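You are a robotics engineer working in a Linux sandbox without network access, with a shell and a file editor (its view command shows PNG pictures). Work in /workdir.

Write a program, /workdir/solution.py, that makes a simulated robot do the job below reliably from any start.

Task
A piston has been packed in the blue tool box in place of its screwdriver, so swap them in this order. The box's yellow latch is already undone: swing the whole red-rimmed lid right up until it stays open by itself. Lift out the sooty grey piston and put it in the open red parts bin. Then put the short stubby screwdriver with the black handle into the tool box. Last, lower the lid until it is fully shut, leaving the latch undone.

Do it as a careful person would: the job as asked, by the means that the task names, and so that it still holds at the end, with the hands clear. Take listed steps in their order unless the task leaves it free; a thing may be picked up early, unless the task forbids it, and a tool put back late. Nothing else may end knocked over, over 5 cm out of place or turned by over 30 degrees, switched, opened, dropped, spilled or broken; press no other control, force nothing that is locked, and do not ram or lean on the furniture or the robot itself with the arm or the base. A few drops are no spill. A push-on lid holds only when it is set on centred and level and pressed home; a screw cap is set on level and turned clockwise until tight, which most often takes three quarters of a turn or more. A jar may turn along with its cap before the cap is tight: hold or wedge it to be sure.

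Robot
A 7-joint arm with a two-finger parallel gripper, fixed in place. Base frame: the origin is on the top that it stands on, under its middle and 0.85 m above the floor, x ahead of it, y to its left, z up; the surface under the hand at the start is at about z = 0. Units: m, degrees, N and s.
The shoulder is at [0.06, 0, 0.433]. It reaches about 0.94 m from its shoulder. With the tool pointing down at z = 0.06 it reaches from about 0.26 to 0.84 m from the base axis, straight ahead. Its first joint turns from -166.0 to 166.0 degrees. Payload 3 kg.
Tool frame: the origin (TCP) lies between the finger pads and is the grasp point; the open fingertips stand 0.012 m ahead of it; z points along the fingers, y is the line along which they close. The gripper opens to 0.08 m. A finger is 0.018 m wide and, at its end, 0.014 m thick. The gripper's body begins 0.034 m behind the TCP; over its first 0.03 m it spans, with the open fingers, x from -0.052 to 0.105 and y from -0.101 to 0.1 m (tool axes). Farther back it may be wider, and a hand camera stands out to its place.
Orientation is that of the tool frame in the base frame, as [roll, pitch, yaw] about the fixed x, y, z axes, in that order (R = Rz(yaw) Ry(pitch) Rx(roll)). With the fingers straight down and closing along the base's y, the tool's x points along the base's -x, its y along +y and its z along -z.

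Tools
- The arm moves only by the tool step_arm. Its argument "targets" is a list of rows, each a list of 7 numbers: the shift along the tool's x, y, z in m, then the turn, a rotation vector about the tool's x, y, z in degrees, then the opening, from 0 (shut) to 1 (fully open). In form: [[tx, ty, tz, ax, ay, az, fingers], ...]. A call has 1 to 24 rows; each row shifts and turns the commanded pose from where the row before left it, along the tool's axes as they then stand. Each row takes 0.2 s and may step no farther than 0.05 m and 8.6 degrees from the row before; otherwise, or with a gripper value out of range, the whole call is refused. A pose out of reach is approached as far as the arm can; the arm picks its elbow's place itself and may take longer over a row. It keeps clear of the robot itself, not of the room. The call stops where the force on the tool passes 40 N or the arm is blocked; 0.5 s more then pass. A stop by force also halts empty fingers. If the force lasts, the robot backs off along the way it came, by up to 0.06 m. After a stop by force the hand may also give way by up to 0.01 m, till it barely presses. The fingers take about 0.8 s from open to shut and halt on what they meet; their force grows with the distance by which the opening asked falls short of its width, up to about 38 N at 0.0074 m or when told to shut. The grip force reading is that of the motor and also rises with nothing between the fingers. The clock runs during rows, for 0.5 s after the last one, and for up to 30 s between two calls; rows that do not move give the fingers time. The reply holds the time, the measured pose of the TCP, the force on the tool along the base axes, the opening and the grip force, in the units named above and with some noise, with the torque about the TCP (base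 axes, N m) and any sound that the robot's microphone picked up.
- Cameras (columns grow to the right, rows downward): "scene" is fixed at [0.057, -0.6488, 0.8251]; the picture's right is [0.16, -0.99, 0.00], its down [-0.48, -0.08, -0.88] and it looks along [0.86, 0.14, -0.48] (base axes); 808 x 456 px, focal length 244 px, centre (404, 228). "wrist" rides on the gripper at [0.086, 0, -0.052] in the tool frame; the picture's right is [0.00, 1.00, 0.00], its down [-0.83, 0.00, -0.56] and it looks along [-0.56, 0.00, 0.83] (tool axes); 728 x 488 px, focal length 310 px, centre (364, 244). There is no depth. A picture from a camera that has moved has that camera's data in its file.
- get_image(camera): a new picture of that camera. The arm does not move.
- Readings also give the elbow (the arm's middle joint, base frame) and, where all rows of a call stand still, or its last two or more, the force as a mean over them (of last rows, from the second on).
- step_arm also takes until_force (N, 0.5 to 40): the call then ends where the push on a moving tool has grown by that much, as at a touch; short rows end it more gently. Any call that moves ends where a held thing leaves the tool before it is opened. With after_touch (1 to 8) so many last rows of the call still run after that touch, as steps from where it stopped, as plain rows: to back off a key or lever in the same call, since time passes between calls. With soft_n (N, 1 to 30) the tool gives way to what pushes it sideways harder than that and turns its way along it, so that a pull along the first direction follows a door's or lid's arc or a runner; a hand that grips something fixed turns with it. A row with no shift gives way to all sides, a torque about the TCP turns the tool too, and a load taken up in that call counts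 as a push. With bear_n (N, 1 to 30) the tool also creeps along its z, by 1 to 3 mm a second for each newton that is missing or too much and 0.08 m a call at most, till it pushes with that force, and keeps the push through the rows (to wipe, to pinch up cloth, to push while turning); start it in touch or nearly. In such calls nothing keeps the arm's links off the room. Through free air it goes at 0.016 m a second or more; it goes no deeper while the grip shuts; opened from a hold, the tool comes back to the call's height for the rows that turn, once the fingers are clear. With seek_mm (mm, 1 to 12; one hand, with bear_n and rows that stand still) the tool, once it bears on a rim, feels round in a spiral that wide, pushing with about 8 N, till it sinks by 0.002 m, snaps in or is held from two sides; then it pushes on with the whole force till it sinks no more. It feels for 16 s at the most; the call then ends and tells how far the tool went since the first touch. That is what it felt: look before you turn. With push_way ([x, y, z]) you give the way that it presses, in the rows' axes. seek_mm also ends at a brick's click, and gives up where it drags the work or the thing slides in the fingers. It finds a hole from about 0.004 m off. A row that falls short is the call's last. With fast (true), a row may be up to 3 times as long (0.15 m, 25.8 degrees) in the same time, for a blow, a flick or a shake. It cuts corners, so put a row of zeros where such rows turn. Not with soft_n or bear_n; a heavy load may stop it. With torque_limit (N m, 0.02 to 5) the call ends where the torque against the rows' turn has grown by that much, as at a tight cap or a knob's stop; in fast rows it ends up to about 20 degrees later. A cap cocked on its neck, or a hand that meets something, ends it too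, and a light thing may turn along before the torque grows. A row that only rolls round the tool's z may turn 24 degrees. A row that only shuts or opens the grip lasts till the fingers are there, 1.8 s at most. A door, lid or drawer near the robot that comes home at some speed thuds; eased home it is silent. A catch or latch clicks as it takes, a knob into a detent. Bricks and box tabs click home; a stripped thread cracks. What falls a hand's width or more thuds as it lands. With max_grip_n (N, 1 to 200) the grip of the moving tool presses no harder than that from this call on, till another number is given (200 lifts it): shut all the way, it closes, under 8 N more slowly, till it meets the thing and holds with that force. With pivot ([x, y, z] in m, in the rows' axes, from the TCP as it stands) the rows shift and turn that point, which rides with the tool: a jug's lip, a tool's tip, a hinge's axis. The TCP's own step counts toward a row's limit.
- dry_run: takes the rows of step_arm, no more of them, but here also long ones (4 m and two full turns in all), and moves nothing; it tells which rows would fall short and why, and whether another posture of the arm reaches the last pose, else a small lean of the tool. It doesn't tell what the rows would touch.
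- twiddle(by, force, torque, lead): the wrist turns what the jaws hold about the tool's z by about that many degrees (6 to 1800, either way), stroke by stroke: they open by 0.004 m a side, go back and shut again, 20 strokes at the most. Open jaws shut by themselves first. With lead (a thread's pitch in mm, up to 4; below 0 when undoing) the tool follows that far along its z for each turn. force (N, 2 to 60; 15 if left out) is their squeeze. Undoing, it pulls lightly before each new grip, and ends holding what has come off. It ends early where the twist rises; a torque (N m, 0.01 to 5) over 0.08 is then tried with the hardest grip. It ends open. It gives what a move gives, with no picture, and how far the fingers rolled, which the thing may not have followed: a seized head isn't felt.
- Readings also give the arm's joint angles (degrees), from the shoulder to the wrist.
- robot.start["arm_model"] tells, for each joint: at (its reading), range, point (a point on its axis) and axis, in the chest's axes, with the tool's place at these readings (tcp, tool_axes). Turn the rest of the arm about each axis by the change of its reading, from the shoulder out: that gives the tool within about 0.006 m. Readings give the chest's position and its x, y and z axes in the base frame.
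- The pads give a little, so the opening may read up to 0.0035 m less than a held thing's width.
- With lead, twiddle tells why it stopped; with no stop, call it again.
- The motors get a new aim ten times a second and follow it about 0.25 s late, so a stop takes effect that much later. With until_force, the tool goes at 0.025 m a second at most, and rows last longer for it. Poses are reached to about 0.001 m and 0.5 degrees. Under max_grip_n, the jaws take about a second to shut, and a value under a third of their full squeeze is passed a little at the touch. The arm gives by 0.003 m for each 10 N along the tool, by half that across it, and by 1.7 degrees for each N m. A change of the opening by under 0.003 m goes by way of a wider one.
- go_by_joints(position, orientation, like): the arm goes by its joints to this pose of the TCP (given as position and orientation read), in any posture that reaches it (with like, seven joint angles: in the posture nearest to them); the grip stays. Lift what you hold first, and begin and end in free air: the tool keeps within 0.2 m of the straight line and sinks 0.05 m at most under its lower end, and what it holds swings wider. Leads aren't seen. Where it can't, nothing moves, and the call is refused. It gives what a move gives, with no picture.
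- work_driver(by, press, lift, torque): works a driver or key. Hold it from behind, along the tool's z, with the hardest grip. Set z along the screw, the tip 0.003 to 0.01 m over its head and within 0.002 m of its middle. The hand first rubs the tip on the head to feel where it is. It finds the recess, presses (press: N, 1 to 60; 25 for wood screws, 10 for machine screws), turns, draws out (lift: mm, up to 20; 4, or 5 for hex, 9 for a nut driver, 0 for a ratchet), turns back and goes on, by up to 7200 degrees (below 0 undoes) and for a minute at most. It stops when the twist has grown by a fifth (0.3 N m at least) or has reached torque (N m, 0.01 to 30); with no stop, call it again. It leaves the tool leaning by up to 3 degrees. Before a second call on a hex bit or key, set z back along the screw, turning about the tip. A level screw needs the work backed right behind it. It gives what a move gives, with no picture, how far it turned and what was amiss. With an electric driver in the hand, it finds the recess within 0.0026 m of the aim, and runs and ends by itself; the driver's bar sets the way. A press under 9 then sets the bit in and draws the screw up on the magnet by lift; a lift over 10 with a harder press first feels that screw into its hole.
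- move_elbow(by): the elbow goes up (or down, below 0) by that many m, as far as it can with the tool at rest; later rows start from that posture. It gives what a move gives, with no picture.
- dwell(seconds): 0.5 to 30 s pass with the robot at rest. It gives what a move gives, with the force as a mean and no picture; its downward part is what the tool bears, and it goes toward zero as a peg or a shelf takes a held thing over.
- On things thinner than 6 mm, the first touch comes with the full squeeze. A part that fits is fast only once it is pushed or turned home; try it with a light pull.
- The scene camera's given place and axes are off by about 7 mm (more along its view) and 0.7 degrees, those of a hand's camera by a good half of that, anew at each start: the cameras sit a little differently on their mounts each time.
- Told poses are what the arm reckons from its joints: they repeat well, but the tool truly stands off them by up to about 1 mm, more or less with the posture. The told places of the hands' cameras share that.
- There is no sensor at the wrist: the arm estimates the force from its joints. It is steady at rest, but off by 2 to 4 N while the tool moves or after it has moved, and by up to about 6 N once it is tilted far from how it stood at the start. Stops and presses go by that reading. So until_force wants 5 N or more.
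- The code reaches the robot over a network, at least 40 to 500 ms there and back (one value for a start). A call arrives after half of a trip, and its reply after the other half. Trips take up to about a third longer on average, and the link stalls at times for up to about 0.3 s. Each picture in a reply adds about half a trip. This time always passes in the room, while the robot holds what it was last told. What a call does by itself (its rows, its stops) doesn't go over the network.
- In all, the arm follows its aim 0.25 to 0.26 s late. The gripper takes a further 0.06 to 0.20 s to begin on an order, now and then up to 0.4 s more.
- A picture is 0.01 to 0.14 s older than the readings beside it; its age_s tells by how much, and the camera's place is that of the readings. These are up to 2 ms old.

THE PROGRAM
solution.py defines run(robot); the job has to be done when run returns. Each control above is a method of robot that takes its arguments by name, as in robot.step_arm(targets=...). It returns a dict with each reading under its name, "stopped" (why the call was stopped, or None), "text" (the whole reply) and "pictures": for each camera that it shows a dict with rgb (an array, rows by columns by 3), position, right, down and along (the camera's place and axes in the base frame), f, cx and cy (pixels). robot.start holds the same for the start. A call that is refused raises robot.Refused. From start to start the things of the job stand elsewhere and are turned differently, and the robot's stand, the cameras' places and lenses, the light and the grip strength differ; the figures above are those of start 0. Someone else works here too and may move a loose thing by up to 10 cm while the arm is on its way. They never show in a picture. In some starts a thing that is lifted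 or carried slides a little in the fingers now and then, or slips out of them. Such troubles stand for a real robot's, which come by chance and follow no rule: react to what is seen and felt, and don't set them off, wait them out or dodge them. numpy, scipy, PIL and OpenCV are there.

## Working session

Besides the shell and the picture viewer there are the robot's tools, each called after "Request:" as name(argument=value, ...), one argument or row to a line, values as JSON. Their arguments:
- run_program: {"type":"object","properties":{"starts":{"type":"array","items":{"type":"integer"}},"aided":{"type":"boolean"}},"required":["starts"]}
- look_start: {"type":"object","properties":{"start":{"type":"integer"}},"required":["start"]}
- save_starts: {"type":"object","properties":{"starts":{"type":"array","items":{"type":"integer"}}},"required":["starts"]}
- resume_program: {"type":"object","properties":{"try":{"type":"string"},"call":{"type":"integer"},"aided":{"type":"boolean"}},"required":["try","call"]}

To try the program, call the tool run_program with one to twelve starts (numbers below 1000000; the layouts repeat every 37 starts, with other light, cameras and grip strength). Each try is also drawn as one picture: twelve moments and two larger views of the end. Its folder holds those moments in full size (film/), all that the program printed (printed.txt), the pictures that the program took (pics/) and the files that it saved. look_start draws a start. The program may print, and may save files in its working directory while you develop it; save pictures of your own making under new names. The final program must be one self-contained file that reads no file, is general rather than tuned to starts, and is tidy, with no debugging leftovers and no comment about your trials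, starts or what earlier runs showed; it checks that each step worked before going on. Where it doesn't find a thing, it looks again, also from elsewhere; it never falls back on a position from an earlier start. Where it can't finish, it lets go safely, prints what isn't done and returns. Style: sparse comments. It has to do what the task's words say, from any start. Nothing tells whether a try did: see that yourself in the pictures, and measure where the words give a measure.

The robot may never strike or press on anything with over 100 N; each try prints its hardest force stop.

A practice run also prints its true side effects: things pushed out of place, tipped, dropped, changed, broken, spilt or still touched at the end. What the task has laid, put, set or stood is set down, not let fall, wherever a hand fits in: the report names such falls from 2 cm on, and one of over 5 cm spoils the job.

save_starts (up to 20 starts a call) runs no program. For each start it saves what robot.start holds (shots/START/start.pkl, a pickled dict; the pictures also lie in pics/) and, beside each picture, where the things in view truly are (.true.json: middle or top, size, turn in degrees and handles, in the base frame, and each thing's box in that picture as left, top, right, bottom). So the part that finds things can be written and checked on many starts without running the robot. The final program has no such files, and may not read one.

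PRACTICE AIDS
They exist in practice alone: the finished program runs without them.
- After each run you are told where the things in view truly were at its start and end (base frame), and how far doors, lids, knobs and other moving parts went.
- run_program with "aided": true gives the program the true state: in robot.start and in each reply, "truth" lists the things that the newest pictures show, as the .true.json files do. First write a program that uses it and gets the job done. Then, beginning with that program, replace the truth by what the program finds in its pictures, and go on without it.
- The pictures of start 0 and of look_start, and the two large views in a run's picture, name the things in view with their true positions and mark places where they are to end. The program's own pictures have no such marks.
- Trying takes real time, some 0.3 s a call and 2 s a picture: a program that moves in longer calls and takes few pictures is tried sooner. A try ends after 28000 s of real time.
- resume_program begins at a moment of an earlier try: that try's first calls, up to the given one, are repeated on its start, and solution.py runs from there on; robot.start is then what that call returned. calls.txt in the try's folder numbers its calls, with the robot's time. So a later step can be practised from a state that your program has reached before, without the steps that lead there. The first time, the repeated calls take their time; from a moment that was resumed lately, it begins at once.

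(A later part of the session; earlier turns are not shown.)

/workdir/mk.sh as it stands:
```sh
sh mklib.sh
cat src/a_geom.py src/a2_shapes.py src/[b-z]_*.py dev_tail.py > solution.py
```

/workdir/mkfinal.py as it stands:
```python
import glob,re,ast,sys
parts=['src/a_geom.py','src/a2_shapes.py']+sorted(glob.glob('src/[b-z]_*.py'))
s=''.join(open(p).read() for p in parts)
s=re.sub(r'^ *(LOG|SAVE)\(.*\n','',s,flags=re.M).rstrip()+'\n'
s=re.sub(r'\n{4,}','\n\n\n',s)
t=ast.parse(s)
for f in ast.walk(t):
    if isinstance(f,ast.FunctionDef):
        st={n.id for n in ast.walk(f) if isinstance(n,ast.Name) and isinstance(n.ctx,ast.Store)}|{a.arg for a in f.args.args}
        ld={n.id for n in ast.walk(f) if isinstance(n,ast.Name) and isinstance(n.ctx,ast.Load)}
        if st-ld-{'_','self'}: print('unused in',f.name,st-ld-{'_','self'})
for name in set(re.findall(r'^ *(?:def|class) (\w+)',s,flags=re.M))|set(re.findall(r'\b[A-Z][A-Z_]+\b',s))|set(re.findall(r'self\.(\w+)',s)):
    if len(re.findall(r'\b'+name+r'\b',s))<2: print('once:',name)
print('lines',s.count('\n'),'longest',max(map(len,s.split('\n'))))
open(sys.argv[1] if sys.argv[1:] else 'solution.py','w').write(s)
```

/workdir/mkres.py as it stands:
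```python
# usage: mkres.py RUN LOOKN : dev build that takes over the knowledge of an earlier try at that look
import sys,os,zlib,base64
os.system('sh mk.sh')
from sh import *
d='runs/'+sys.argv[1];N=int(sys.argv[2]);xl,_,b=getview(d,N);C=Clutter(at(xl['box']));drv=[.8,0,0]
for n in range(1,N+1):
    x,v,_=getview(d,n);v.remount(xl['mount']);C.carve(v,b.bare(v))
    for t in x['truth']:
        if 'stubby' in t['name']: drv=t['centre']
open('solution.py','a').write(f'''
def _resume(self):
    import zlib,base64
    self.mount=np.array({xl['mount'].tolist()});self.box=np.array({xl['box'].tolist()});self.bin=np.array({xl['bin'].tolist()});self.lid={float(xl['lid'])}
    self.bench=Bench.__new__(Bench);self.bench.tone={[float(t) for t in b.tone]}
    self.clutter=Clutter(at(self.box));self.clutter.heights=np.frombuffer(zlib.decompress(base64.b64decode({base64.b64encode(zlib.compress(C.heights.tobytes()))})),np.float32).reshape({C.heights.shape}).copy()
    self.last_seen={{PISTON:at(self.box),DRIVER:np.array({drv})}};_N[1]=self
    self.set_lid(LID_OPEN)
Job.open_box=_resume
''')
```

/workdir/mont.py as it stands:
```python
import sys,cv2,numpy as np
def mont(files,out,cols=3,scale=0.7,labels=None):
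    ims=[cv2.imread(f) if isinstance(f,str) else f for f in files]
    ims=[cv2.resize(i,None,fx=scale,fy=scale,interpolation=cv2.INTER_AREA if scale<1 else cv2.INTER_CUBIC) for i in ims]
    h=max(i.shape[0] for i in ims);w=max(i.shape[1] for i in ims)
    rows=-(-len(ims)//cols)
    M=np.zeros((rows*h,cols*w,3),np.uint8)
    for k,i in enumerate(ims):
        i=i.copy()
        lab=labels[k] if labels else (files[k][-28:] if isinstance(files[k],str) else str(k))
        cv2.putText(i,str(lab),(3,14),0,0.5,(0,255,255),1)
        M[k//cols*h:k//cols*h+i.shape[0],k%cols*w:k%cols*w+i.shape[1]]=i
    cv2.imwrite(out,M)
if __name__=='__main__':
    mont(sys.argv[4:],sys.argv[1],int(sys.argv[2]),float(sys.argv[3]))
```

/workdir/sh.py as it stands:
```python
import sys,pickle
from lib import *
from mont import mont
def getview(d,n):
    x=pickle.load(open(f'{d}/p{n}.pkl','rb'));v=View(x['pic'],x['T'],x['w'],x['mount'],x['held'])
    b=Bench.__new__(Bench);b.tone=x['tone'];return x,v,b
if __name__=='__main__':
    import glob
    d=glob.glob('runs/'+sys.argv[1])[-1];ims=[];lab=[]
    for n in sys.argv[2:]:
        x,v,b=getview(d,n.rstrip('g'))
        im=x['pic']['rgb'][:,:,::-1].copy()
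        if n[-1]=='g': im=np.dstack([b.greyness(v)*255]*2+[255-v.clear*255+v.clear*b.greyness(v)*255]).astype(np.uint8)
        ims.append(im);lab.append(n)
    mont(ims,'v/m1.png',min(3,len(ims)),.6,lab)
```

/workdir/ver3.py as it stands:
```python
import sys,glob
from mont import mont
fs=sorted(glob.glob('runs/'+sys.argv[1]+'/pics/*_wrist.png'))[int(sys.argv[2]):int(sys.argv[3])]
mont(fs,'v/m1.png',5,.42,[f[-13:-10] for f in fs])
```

Request:
resume_program(
  try="069_start296",
  call=60,
)

```text
start 296: the program ran to its end; ended at 1010 s after 345 calls; force stops 0; side effects: none; picture: runs/076_start296/film.png
truly, at the start (base frame, m): tool box lid middle [0.45, 0.004, 0.096], turned to -0.0 degrees (shut 0.0, open 100.0); stubby screwdriver middle [0.865, 0.122, 0.017], turned 158.0 degrees; yellow latch middle [0.429, -0.093, 0.102], turned to 79.8 degrees (shut 0.0, open 80.0); left red clip middle [0.474, -0.066, 0.104], turned to -0.0 degrees (shut 0.0, open 80.0); right red clip middle [0.524, -0.066, 0.104], turned to -0.0 degrees (shut 0.0, open 80.0); clear organiser cover middle [0.451, 0.004, 0.118], turned to -0.0 degrees (shut 0.0, open 85.0)
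truly, at the end (base frame, m): tool box lid middle [0.464, 0.014, 0.096], turned to -0.0 degrees (shut 0.0, open 100.0); sooty piston middle [0.713, 0.298, 0.028], turned -25.0 degrees; clear organiser cover middle [0.465, 0.014, 0.118], turned to -0.0 degrees (shut 0.0, open 85.0); left red clip middle [0.489, -0.055, 0.104], turned to -0.0 degrees (shut 0.0, open 80.0); yellow latch middle [0.444, -0.082, 0.102], turned to 79.7 degrees (shut 0.0, open 80.0); right red clip middle [0.539, -0.054, 0.104], turned to -0.0 degrees (shut 0.0, open 80.0); blue tool box middle [0.464, 0.011, 0.044], turned 0.0 degrees; open grease tin middle [0.49, 0.16, 0.018], turned 0.0 degrees; new air filter middle [0.35, 0.15, 0.027], turned 4.0 degrees; measuring jug middle [0.37, 0.3, 0.073], turned 20.0 degrees; new spark plug middle [0.18, 0.16, 0.044], turned 0.0 degrees; spark plug stand middle [0.18, 0.16, 0.011], turned 0.0 degrees
truly, parts that move: tool box lid turns from 0 (shut) to 100 (open) degrees: -0 at the start, -0 to 100 on the way, -0 at the end; yellow latch turns from 0 (shut) to 80 (open) degrees: 79.8 at the start, 79.7 to 80 on the way, 79.7 at the end; left red clip turns from 0 (shut) to 80 (open) degrees: -0 at the start, -0 to -0 on the way, -0 at the end; right red clip turns from 0 (shut) to 80 (open) degrees: -0 at the start, -0 to -0 on the way, -0 at the end; clear organiser cover turns from 0 (shut) to 85 (open) degrees: -0 at the start, -0 to 0.4 on the way, -0 at the end; kitchen scale tare button slides from 0 (shut) to 2 (open) mm: -0 at the start, -0 to -0 on the way, -0 at the end; degreaser bottle trigger turns from 0 (shut) to 20 (open) degrees: -0 at the start, -0 to -0 on the way, -0 at the end
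```

Request:
resume_program(
  try="069_start296",
  call=78,
)

```text
start 296: the program ran to its end; ended at 883 s after 263 calls; force stops 0; side effects: none; picture: runs/077_start296/film.png
truly, at the start (base frame, m): tool box lid middle [0.45, 0.004, 0.096], turned to -0.0 degrees (shut 0.0, open 100.0); stubby screwdriver middle [0.865, 0.122, 0.017], turned 158.0 degrees; yellow latch middle [0.429, -0.093, 0.102], turned to 79.8 degrees (shut 0.0, open 80.0); left red clip middle [0.474, -0.066, 0.104], turned to -0.0 degrees (shut 0.0, open 80.0); right red clip middle [0.524, -0.066, 0.104], turned to -0.0 degrees (shut 0.0, open 80.0); clear organiser cover middle [0.451, 0.004, 0.118], turned to -0.0 degrees (shut 0.0, open 85.0)
truly, at the end (base frame, m): tool box lid middle [0.456, 0.004, 0.096], turned to -0.0 degrees (shut 0.0, open 100.0); sooty piston middle [0.72, 0.293, 0.024], turned -81.0 degrees; clear organiser cover middle [0.457, 0.004, 0.118], turned to -0.0 degrees (shut 0.0, open 85.0); left red clip middle [0.479, -0.066, 0.104], turned to 0.0 degrees (shut 0.0, open 80.0); yellow latch middle [0.434, -0.093, 0.102], turned to 79.7 degrees (shut 0.0, open 80.0); right red clip middle [0.529, -0.067, 0.104], turned to 0.0 degrees (shut 0.0, open 80.0); blue tool box middle [0.456, 0.0, 0.044], turned -1.0 degrees; open grease tin middle [0.49, 0.16, 0.018], turned 0.0 degrees; new air filter middle [0.35, 0.15, 0.027], turned 4.0 degrees; measuring jug middle [0.37, 0.3, 0.073], turned 20.0 degrees; new spark plug middle [0.18, 0.16, 0.044], turned 0.0 degrees; spark plug stand middle [0.18, 0.16, 0.011], turned 0.0 degrees
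truly, parts that move: tool box lid turns from 0 (shut) to 100 (open) degrees: -0 at the start, -0 to 100 on the way, -0 at the end; yellow latch turns from 0 (shut) to 80 (open) degrees: 79.8 at the start, 43.6 to 80 on the way, 79.7 at the end; left red clip turns from 0 (shut) to 80 (open) degrees: -0 at the start, -0 to 0.1 on the way, 0 at the end; right red clip turns from 0 (shut) to 80 (open) degrees: -0 at the start, -0 to 0.1 on the way, 0 at the end; clear organiser cover turns from 0 (shut) to 85 (open) degrees: -0 at the start, -0 to 0.4 on the way, -0 at the end; degreaser bottle trigger turns from 0 (shut) to 20 (open) degrees: -0 at the start, -0 to -0 on the way, -0 at the end; kitchen scale tare button slides from 0 (shut) to 2 (open) mm: -0 at the start, -0 to -0 on the way, -0 at the end
```

```bash
cd /workdir; grep -v -E "^ |elbow|^look|TILT" runs/076_start296/log.txt | cut -c1-130 | head -90; python ver3.py 076_start296 0 40
```

```text
152   way 3.0 0.3039
154 look 1 0.4528 -0.0202 0.3003 89.8
154 open 1.1 0.9473
154 box 0.4541 0.0047 0.0000 0.1067 100.0
154   way 3.0 0.3040
156 look 2 0.4522 0.0626 0.3037 89.9
156   grey piston 0.3929 -0.0039 0.0240 1.5 0.87 | 0.3917 -0.0063 0.0275 0.3000 0.78 | 0.1831 0.1530 0.0200 -178.5 0.55 |
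156   way 3.0 0.3040
159 look 3 0.3935 0.0568 0.3038 90.0
159   grey piston 0.3929 -0.0038 0.0240 1.5 0.88 | 0.3968 -0.0046 0.0275 -8.7 0.74 |
159   search 0.7132 0.0000 0.0000 0.7238 0.2957 0.0414 -85.3 18.5 5.1
159   search 10.8 0.0000 17.3 0.3961 -0.0040 0.0418 90.1 0.0023 17.0
159   search 12.1 0.0000 17.9 0.4016 -0.0043 0.0383 90.0 -0.2798 19.4
159   search 4.6 0.0000 11.7 0.3166 -0.0040 0.0702 90.5 0.9474 23.9
159   way 2.6 0.3040
178 look 4 0.3242 -0.0044 0.2070 90.3
178   grey piston 0.3928 -0.0025 0.0240 -179.1 0.81 | 0.3929 -0.0118 0.0275 -2.1 0.72 |
178 pick piston -0.0001 0.0014 0.0000 114.6 0.3928 -0.0025 0.0240 -179.1
196 lowered 0.0007 0.0005 -0.0001 -1.3 1.2 -1.5 10.7 16.6
196 RAKE 4.6 0.0600 -0.0000
205   way 2.1 0.3000
213 look 5 0.4541 -0.0158 0.3006 89.8
213 open 1.1 0.9474
213 box 0.4619 0.0052 0.0000 0.5067 100.0
213   way 3.0 0.3040
215 look 6 0.3923 0.0592 0.3041 90.0
215   grey piston 0.4541 -0.0049 0.0240 0.6000 0.80 | 0.4547 -0.0059 0.0275 -6.3 0.78 | 0.1646 0.1603 0.0200 91.2 0.62 |
215   way 3.0 0.3040
217 look 7 0.4544 0.0567 0.3037 90.1
217   grey piston 0.4533 -0.0046 0.0240 2.1 0.86 | 0.4561 -0.0088 0.0275 21.3 0.71 |
217   search 0.7091 0.0000 0.0000 0.7234 0.2955 0.0413 -86.7 18.9 4.3
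217   search 2.9 0.0000 15.5 0.4535 -0.0045 0.0250 89.6 -6.9 5.2
217   search 2.6 0.0000 12.7 0.4547 -0.0047 0.0257 89.1 -9.4 5.1
217   way 2.8 0.3040
236 look 8 0.4552 -0.0027 0.1629 89.8
236   grey piston 0.4528 -0.0033 0.0240 0.9000 0.92 | 0.4563 -0.0146 0.0275 21.3 0.69 |
236 pick piston -0.0004 0.0013 0.0000 1.2 0.4528 -0.0033 0.0240 0.9000
246 lowered 0.0002 0.0001 0.0007 0.3000 4.0 -2.0 14.3 18.8
248 gripped 0.0340 0.0000 0.0000 0.0020 -0.0000 -1.0000 0.0000 -0.9000 2.3 0.9000
250   search 1.9 0.0000 0.0000 0.7163 0.3019 0.0391 -85.6 23.3 9.5
250   search 1.9 0.0000 -0.0000 0.7282 0.2217 0.0390 95.1 -24.2 5.2
250   search 1.9 0.0000 0.0000 0.7152 0.3013 0.0393 -86.0 23.0 9.6
250   carry 3.6 9 15 15 15 15 15 14 14 11 9 8 6 6 6 6 6 6 8 9 11 15 18 18 18 18 18 12 17
268   drift 3.3
270   drift 2.5
272   drift 0.4533
274   drift -0.5764
277   drift -0.6801
277 look 9 0.7189 0.2947 0.1759 -85.5
277 put 0.6490 0.0011 0.0004 0.0000 -0.4667
285 lowered -0.0005 0.0001 -0.0002 -1.1 1.3 -3.1 -0.6801 1.1
287 FEEL 0.0103 -0.0074
290 STOP clock: 290.5
position: [0.717, 0.3006, 0.0315]
orientation: [-171.5, -23.8, 92.0]
wrist_force: [-1.5, 0.4, -1.7]
wrist_torque: [0.02, -0.21, -0.15]
grip_width: 0.0628
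grip_force: 0.0
joint angles: [19.4, 69.7, 1.1, 68.3, 33.1, 48.3, 82.3]
joints allow a turn about the tool's z of: [40.0, -320.0]
chest position: [-0.0001, -0.0001, 0.4331]
chest axes: [[1.0, 0.0, 0.0], [0.0, 1.0, 0.0], [0.0, 0.0, 1.0]]
stopped in row 5: the force on the tool changed by as much as was asked; the commanded pose now lies on the row's line, as far alo
294   way 2.0 0.3040
298 look 10 0.7186 0.2404 0.3037 -86.0
298   grey piston 0.7149 0.2989 0.0275 15.3 0.95 | 0.7145 0.3039 0.0240 93.6 0.74 | 0.9333 0.3800 0.0200 146.1 0.61 |
298   way 3.0 0.3040
304 look 11 0.8383 0.0667 0.3042 -115.9
304   grey screwdriver 0.8899 0.1120 0.0165 156.1 0.78 | 0.5444 0.0758 0.0205 -16.5 0.49 | 0.9856 -0.1465 0.0165 15.2 0.42 |
304   search 27.8 1.5 32.5 0.8797 0.1202 0.0305 -33.5 15.0 -19.6
304   search 31.6 1.9 31.8 0.8775 0.1261 0.0329 138.3 12.6 -18.6
304   search 12.4 0.0000 14.1 0.8443 0.1321 0.0196 126.6 13.2 -6.9
304   search 7.3 0.0000 7.2 0.8844 0.0842 0.0386 143.6 3.9 -20.1
304   way 2.4 0.3040
330 look 12 0.8790 0.0828 0.1757 143.8
330   grey screwdriver 0.8898 0.1129 0.0165 158.2 0.77 | 0.8640 0.1185 0.0165 2.4 0.36 |
330 pick screwdriver -0.0001 0.0009 0.0000 2.1 0.8898 0.1129 0.0165 158.2
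339 lowered 0.0001 0.0004 0.0010 0.4000 0.9000 0.0000 8.5 10.3
339 RAKE 7.3 -0.0700 -0.0400
346   way 2.1 0.3000
357 look 13 0.4618 -0.0145 0.3003 90.5
357 open 1.1 0.9433
357 box 0.4617 0.0055 0.0000 0.4000 100.0
357   way 3.0 0.3040
362 look 14 0.8448 0.1554 0.3037 135.3
362   grey screwdriver 0.8727 0.1042 0.0165 137.9 0.76 | 0.9361 0.3160 0.0165 -179.4 0.49 | 0.8394 -0.1495 0.0165 19.4 0.41 |
362   search 13.0 0.0000 21.0 0.8623 0.1047 0.0223 136.3 3.3 -12.7
362   search 14.2 0.5203 19.9 0.8656 0.1034 0.0242 -39.2 3.1 -13.7
362   search 5.5 0.0000 0.0000 0.8365 0.1359 0.0194 120.0 12.6 -4.9
```

View /workdir/v/m1.png

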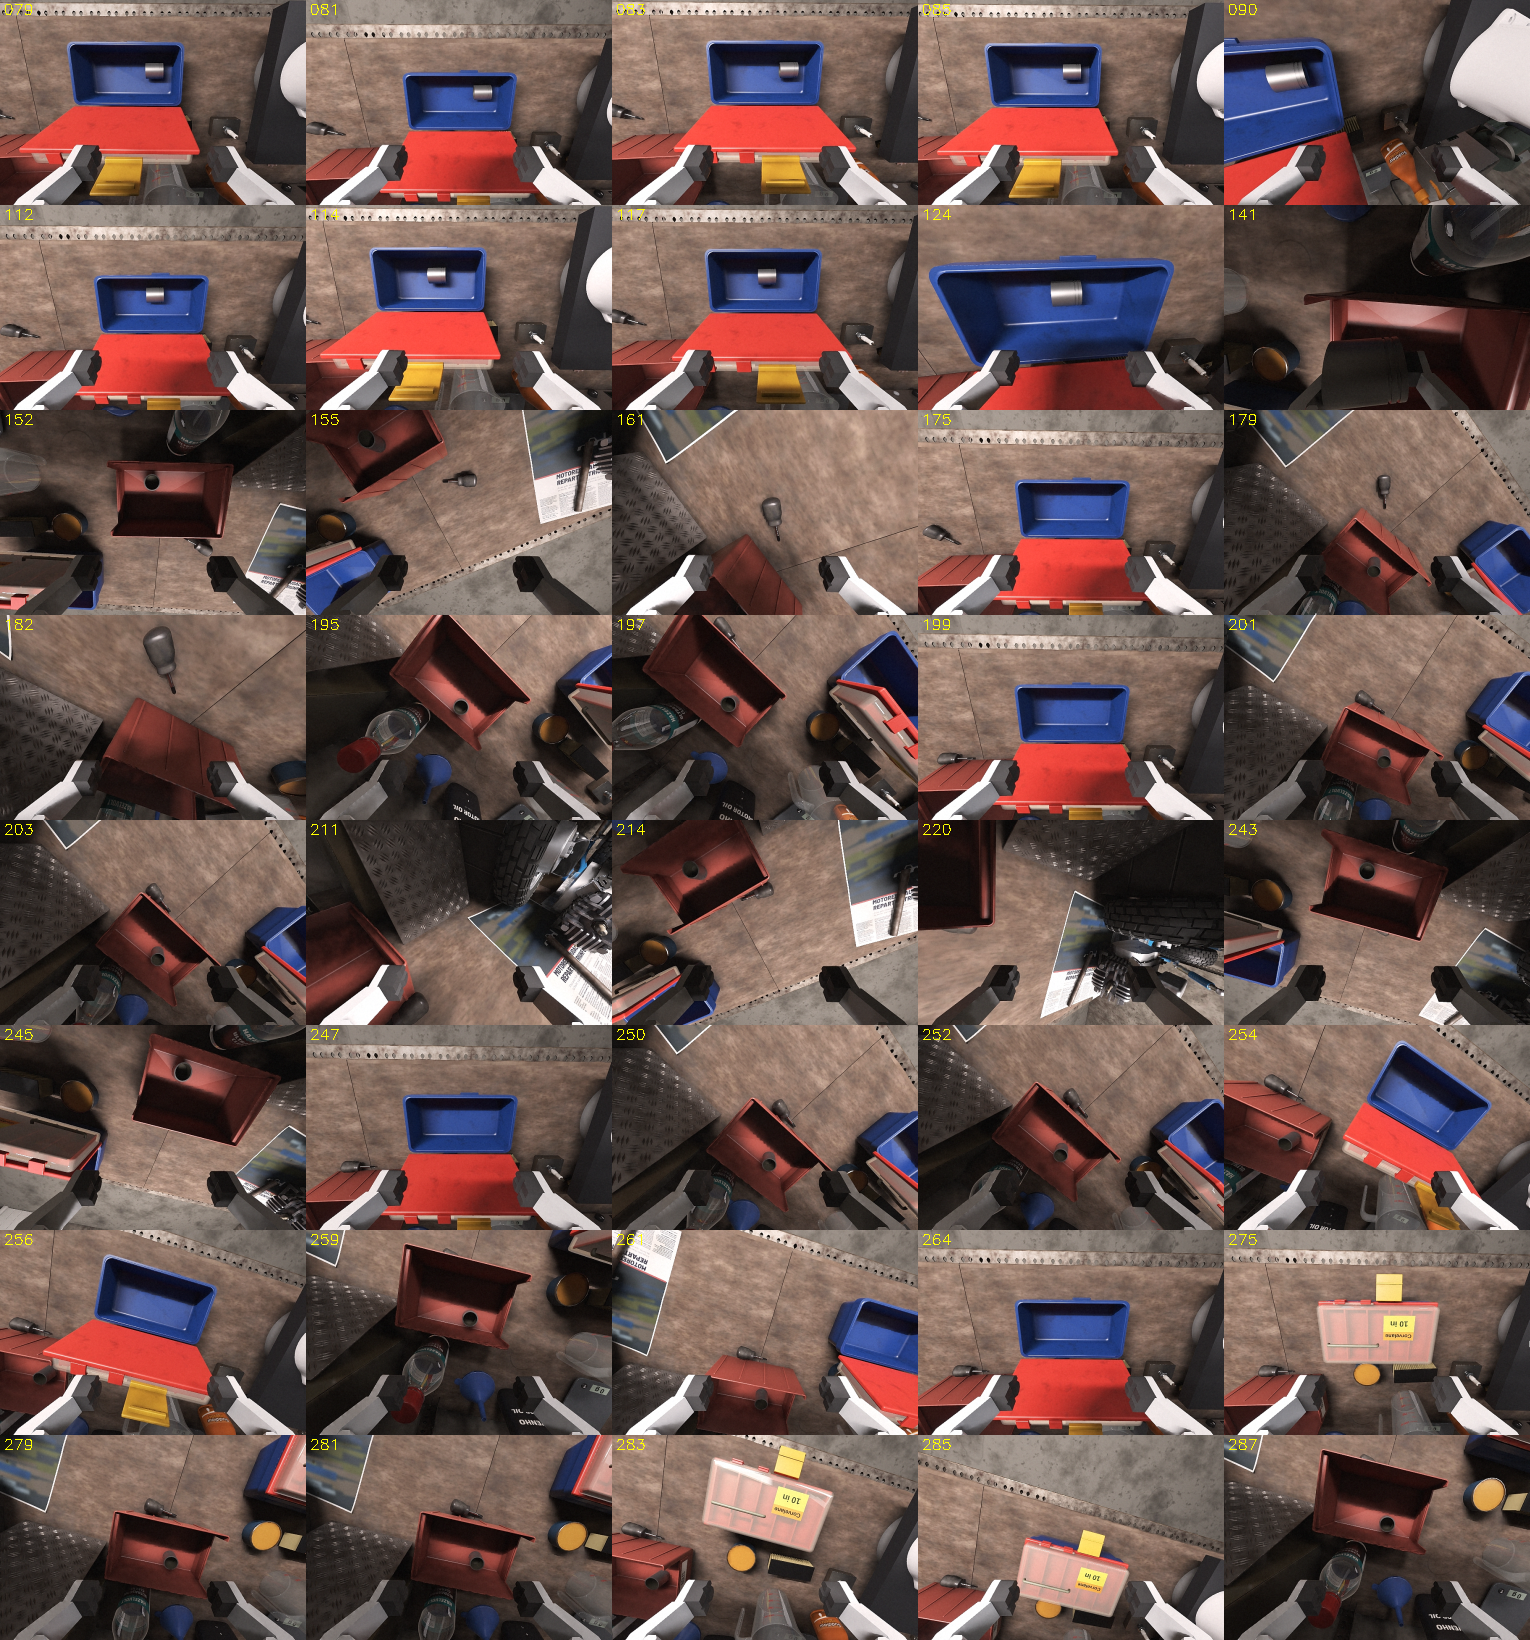

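```bash
cd /workdir; grep -E "^[0-9]+ (pick|RAKE|SETBACK|gripped|ASIDE|box|lowered|put)|^[0-9]+   (carry|search)" runs/076_start296/log.txt | cut -c1-150 | sed -n '30,110p'
```

```text
362   search 13.0 0.0000 21.0 0.8623 0.1047 0.0223 136.3 3.3 -12.7
362   search 14.2 0.5203 19.9 0.8656 0.1034 0.0242 -39.2 3.1 -13.7
362   search 5.5 0.0000 0.0000 0.8365 0.1359 0.0194 120.0 12.6 -4.9
377 pick screwdriver -0.0004 -0.0015 0.0000 3.0 0.8739 0.1046 0.0165 140.9
387 lowered -0.0009 -0.0005 0.0009 -2.1 -1.1 -0.3000 1.6 2.9
388 gripped 0.0053 0.0485 -0.0000 0.0006 -0.9971 0.0000 0.0755 -2.8 0.3000 0.6000
390   search 4.2 0.0000 41.9 0.4566 0.0270 0.0412 90.5 16.4 1.2
390   search 0.6550 0.0000 0.0000 0.7617 0.0666 0.0205 -176.4 3.1 4.4
390 ASIDE
390   carry 2.0 9 9 9 9 9 9 9 6 6 6 6
400 SETBACK a thing slipped out of the fingers
415 box 0.4617 0.0055 0.0000 0.4000 100.0
422   search 53.3 4.8 -14.9 0.8461 0.1556 0.0202 -172.1 9.0 -10.2
422   search 46.8 5.7 0.0000 0.8490 0.1739 0.0282 -67.9 17.4 -9.3
422   search 27.4 5.8 0.0000 0.8112 0.1709 0.0192 170.9 14.7 0.8342
422   search 16.6 0.0000 0.0000 0.8909 0.1425 0.0556 -131.0 51.9 -58.0
458   search 55.5 6.4 0.0000 0.8479 0.1724 0.0209 70.2 29.3 -17.1
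458   search 46.0 5.9 -0.0000 0.8510 0.1734 0.0290 -66.8 17.4 -10.1
458   search 27.8 6.0 -16.6 0.8096 0.1704 0.0197 -4.6 16.0 0.8482
458   search 28.1 0.7540 0.0000 0.8876 0.1385 0.0552 47.6 32.5 -39.8
458   search 31.2 0.1599 0.0000 0.8769 0.1455 0.0425 46.4 38.7 -23.0
458   search 11.2 0.0000 18.0 0.9061 0.1825 0.0818 -71.3 28.7 -36.8
486 pick screwdriver 0.0000 0.0000 0.0000 0.0000 0.8530 0.1778 0.0165 175.1
495 lowered -0.0001 0.0007 -0.0003 -1.2 -0.3000 -0.9000 25.4 29.4
495 RAKE 11.2 -0.0900 -0.0200
531 box 0.4621 0.0050 0.0000 0.5067 100.0
554   search 36.3 3.4 0.0000 0.8108 0.1538 0.0185 3.3 7.8 0.4720
554   search 17.8 6.6 0.0000 0.8042 0.1589 0.0110 3.1 0.0617 0.0666
554   search 24.2 4.0 0.0000 0.7503 0.1690 0.0190 148.0 18.2 9.3
554   search 16.7 2.7 31.6 0.8005 0.1403 0.0339 3.1 15.3 0.7294
554   search 15.3 3.0 38.3 0.8159 0.1412 0.0343 -175.3 15.5 0.1903
554   search 17.7 2.3 -0.0000 0.8289 0.1290 0.0346 -178.5 13.8 0.3831
554   search 27.2 3.8 -31.6 0.8075 0.1588 0.0205 151.0 11.3 2.2
554   search 20.9 4.5 0.0000 0.8010 0.1498 0.0109 2.6 0.0033 -0.0443
554   search 18.7 4.0 0.0000 0.7604 0.1662 0.0186 -177.2 15.0 0.7726
587 box 0.4617 0.0055 0.0000 0.5067 100.0
615 box 0.4633 0.0067 0.0000 0.4400 0.0000
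640   search 36.9 3.5 43.7 0.8087 0.1529 0.0188 0.7130 7.3 0.3148
640   search 19.0 3.4 0.0000 0.8040 0.1443 0.0199 176.0 4.3 0.2889
640   search 20.6 3.9 0.0000 0.7609 0.1662 0.0183 3.2 15.2 0.8089
640   search 12.6 0.0000 0.0000 0.7562 0.1640 0.0476 -79.0 66.8 11.4
665 pick screwdriver 0.0004 -0.0001 0.0000 3.0 0.8040 0.1692 0.0165 174.5
675 lowered -0.0001 0.0005 0.0008 -3.2 1.8 -0.8000 0.1504 2.6
675 RAKE 12.6 0.0200 -0.0900
699 box 0.4631 0.0067 0.0000 0.4400 0.0000
752   search 19.9 3.1 -22.7 0.8040 0.1535 0.0180 12.3 8.0 0.9568
752   search 15.7 3.0 -39.0 0.8024 0.1420 0.0211 3.1 3.6 0.1792
752   search 20.2 2.5 -17.0 0.7579 0.1537 0.0169 3.1 9.5 0.5497
752   search 15.2 0.0000 0.0000 0.7741 0.1334 0.0427 -37.7 31.5 15.2
771 pick screwdriver 0.0009 -0.0006 0.0000 5.2 0.8033 0.1584 0.0165 173.6
781 lowered -0.0007 -0.0001 0.0002 -1.9 0.6000 -1.1 3.8 5.2
781 RAKE 15.2 -0.0000 -0.0900
799 box 0.4632 0.0070 0.0000 0.4000 0.0000
805   search 5.4 2.4 0.0000 0.8012 0.1304 0.0191 -177.1 4.6 0.3002
805   search 6.3 2.4 0.0000 0.7999 0.1186 0.0189 177.9 4.1 0.2252
805   search 7.3 2.4 -21.6 0.7539 0.1338 0.0184 -8.5 5.7 0.3337
805   search 0.0386 0.0000 0.0000 0.7557 0.1505 0.0417 103.1 24.5 17.9
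823 pick screwdriver -0.0006 0.0027 0.0000 6.0 0.7999 0.1349 0.0165 -177.9
833 lowered -0.0007 0.0004 -0.0007 -0.9000 1.5 0.1000 -1.1 0.9382
833 RAKE 0.0386 -0.0000 -0.0600
857 box 0.4635 0.0070 0.0000 0.4000 0.0000
884   search 0.0008 0.0000 -0.0000 0.7733 0.0861 0.0165 84.1 0.1696 1.2
891 box 0.4636 0.0069 0.0000 0.4400 0.0000
917 box 0.4644 0.0101 0.0000 0.2667 100.0
923 pick screwdriver -0.0011 0.0003 0.0000 2.4 0.7722 0.0865 0.0165 81.5
933 lowered -0.0006 -0.0004 0.0001 0.1000 1.8 0.1000 -0.1632 0.1298
934 gripped 0.0349 -0.0006 -0.0000 0.0002 -1.0000 -0.0000 -0.0027 0.3000 1.4 -0.8000
936   search 0.4077 0.0000 14.9 0.4653 -0.0119 0.0224 85.2 -10.6 -0.9987
936   carry 2.4 5 5 5 5 5 5 7 7 10 10 11 13 13 13 13 16 16 16 16 16 16
954 put 0.6265 -0.0026 0.0042 0.0000 0.9333
962 lowered 0.0001 0.0002 0.0011 1.0 4.1 2.3 13.6 20.6
980 box 0.4646 0.0103 0.0000 0.2667 100.0
1010 box 0.4665 0.0115 0.0000 0.1600 0.0000
```

```bash
cd /workdir; ls runs/069_start290/pics/*_wrist.png | sed 1d | grep -n 075_; python mkres.py 069_start290 $(ls runs/069_start290/pics/*_wrist.png | sed 1d | grep -n 075_ | cut -d: -f1)
```

```text
14:runs/069_start290/pics/075_wrist.png
```

Request:
resume_program(
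  try="069_start290",
  call=58,
)

```text
start 290: the program ran to its end; ended at 720 s after 201 calls; force stops 0; side effects: none; picture: runs/078_start290/film.png
truly, at the start (base frame, m): tool box lid middle [0.55, 0.004, 0.096], turned to -0.0 degrees (shut 0.0, open 100.0); stubby screwdriver middle [0.864, -0.033, 0.017], turned -124.0 degrees; yellow latch middle [0.529, -0.093, 0.102], turned to 79.8 degrees (shut 0.0, open 80.0); left red clip middle [0.574, -0.066, 0.104], turned to -0.0 degrees (shut 0.0, open 80.0); clear organiser cover middle [0.551, 0.004, 0.118], turned to -0.0 degrees (shut 0.0, open 85.0); right red clip middle [0.624, -0.066, 0.104], turned to -0.0 degrees (shut 0.0, open 80.0); blue tool box middle [0.55, 0.0, 0.044], turned 0.0 degrees
truly, at the end (base frame, m): tool box lid middle [0.556, 0.009, 0.096], turned to -0.0 degrees (shut 0.0, open 100.0); clear organiser cover middle [0.557, 0.009, 0.118], turned to -0.0 degrees (shut 0.0, open 85.0); left red clip middle [0.58, -0.06, 0.104], turned to -0.0 degrees (shut 0.0, open 80.0); yellow latch middle [0.535, -0.087, 0.102], turned to 79.8 degrees (shut 0.0, open 80.0); right red clip middle [0.63, -0.06, 0.104], turned to -0.0 degrees (shut 0.0, open 80.0); blue tool box middle [0.556, 0.006, 0.044], turned 0.0 degrees; open grease tin middle [0.59, 0.16, 0.018], turned 0.0 degrees; new air filter middle [0.45, 0.15, 0.027], turned 4.0 degrees; measuring jug middle [0.47, 0.3, 0.073], turned 20.0 degrees; new spark plug middle [0.28, 0.16, 0.044], turned 0.0 degrees; parts bin middle [0.798, 0.207, 0.063], turned 14.0 degrees; spark plug stand middle [0.28, 0.16, 0.011], turned 0.0 degrees
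truly, parts that move: tool box lid turns from 0 (shut) to 100 (open) degrees: -0 at the start, -0 to 100 on the way, -0 at the end; yellow latch turns from 0 (shut) to 80 (open) degrees: 79.8 at the start, 79.6 to 80 on the way, 79.8 at the end; left red clip turns from 0 (shut) to 80 (open) degrees: -0 at the start, -0 to -0 on the way, -0 at the end; clear organiser cover turns from 0 (shut) to 85 (open) degrees: -0 at the start, -0 to 0.4 on the way, -0 at the end; right red clip turns from 0 (shut) to 80 (open) degrees: -0 at the start, -0 to -0 on the way, -0 at the end; degreaser bottle trigger turns from 0 (shut) to 20 (open) degrees: -0 at the start, -0 to -0 on the way, -0 at the end
```

```bash
cd /workdir; grep -E "^[0-9]+ (pick|RAKE|SETBACK|gripped|ASIDE|box|lowered|put)" runs/078_start290/log.txt | cut -c1-150
```

```text
168 box 0.5511 0.0050 0.0000 -0.4000 100.0
197 pick piston -0.0000 0.0012 0.0000 0.0000 0.4619 -0.0136 0.0275 0.3000
208 lowered -0.0006 0.0000 0.0000 1.0 -1.6 1.3 -1.7 -5.7
208 RAKE 17.1 0.0900 0.0100
220 box 0.5514 0.0047 0.0000 -0.5067 100.0
253 pick piston 0.0002 0.0013 0.0000 0.0000 0.4614 -0.0112 0.0275 11.1
263 lowered 0.0003 -0.0003 -0.0008 -0.2000 -3.4 0.5000 17.1 23.0
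263 RAKE 16.9 0.0900 -0.0000
279 box 0.5569 0.0055 0.0000 0.1067 100.0
306 pick piston -0.0005 0.0013 0.0000 0.0000 0.5164 -0.0095 0.0275 0.3000
316 lowered -0.0006 -0.0003 -0.0004 -0.1000 -2.2 1.3 20.2 22.8
318 gripped 0.0391 0.0009 0.0000 0.0117 -0.0344 0.0000 -0.9994 0.0000 -2.5 3.7
347 SETBACK a thing slipped out of the fingers
363 box 0.5564 0.0048 0.0000 -0.1067 100.0
422 pick piston 0.0000 0.0000 0.0000 0.0000 0.6967 -0.0707 0.0200 151.2
432 lowered -0.0002 0.0003 0.0004 -0.2000 -3.0 0.7000 -0.1948 -0.1240
434 gripped 0.0393 0.0008 -0.0000 0.0006 0.9850 0.0000 0.1724 0.2000 -2.8 -0.1000
460 put 0.7513 0.0009 -0.0013 0.0000 -0.6800
469 lowered 0.0003 -0.0006 -0.0006 -0.7000 -2.3 -0.9000 -29.2 -27.3
510 pick screwdriver 0.0001 0.0001 0.0000 0.9000 0.8789 -0.0111 0.0165 -125.4
521 lowered -0.0003 0.0008 -0.0000 -0.5000 -2.2 -0.9000 -12.3 -12.5
522 gripped 0.0051 0.0467 0.0000 0.0088 -0.9900 -0.0000 -0.1408 0.1000 -2.1 0.4000
525 ASIDE
545 SETBACK a thing slipped out of the fingers
555 box 0.5566 0.0056 0.0000 -0.1067 100.0
574 pick screwdriver -0.0009 0.0010 0.0000 0.3000 0.8437 -0.0209 0.0165 -59.4
584 lowered -0.0001 -0.0003 -0.0003 -2.3 -1.4 0.1000 22.1 20.9
586 gripped 0.0354 -0.0001 0.0000 0.0028 -1.0000 -0.0000 0.0031 -2.9 -1.1 -0.7000
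591 SETBACK a thing slipped out of the fingers
602 box 0.5566 0.0056 0.0000 0.0000 100.0
622 pick screwdriver -0.0005 -0.0002 0.0000 0.3000 0.8533 -0.0253 0.0165 -60.6
632 lowered -0.0004 -0.0002 0.0004 -0.2000 -1.8 1.4 22.0 21.4
634 gripped 0.0347 -0.0005 0.0000 0.0053 -0.9990 -0.0000 0.0447 -1.2 -2.0 0.3000
659 put 0.8041 0.0001 -0.0006 0.0000 0.1467
670 lowered -0.0001 -0.0004 0.0033 -1.6 -1.4 0.8000 13.8 12.6
691 box 0.5566 0.0054 0.0000 0.0000 100.0
720 box 0.5573 0.0065 0.0000 0.2400 0.0000
```

```bash
cd /workdir; python mkfinal.py; cp solution.py sol_final_079.py; wc -l solution.py; grep -n -E "LOG|SAVE|open\(|pickle" solution.py; python -m pyflakes solution.py 2>&1 | head
```

```text
once: MORPH_ELLIPSE
once: CC_STAT_AREA
once: BORDER_REPLICATE
once: __bool__
once: INTER_LINEAR
once: TM_CCOEFF_NORMED
lines 1705 longest 130
1705 solution.py
python3.13: No module named pyflakes
```

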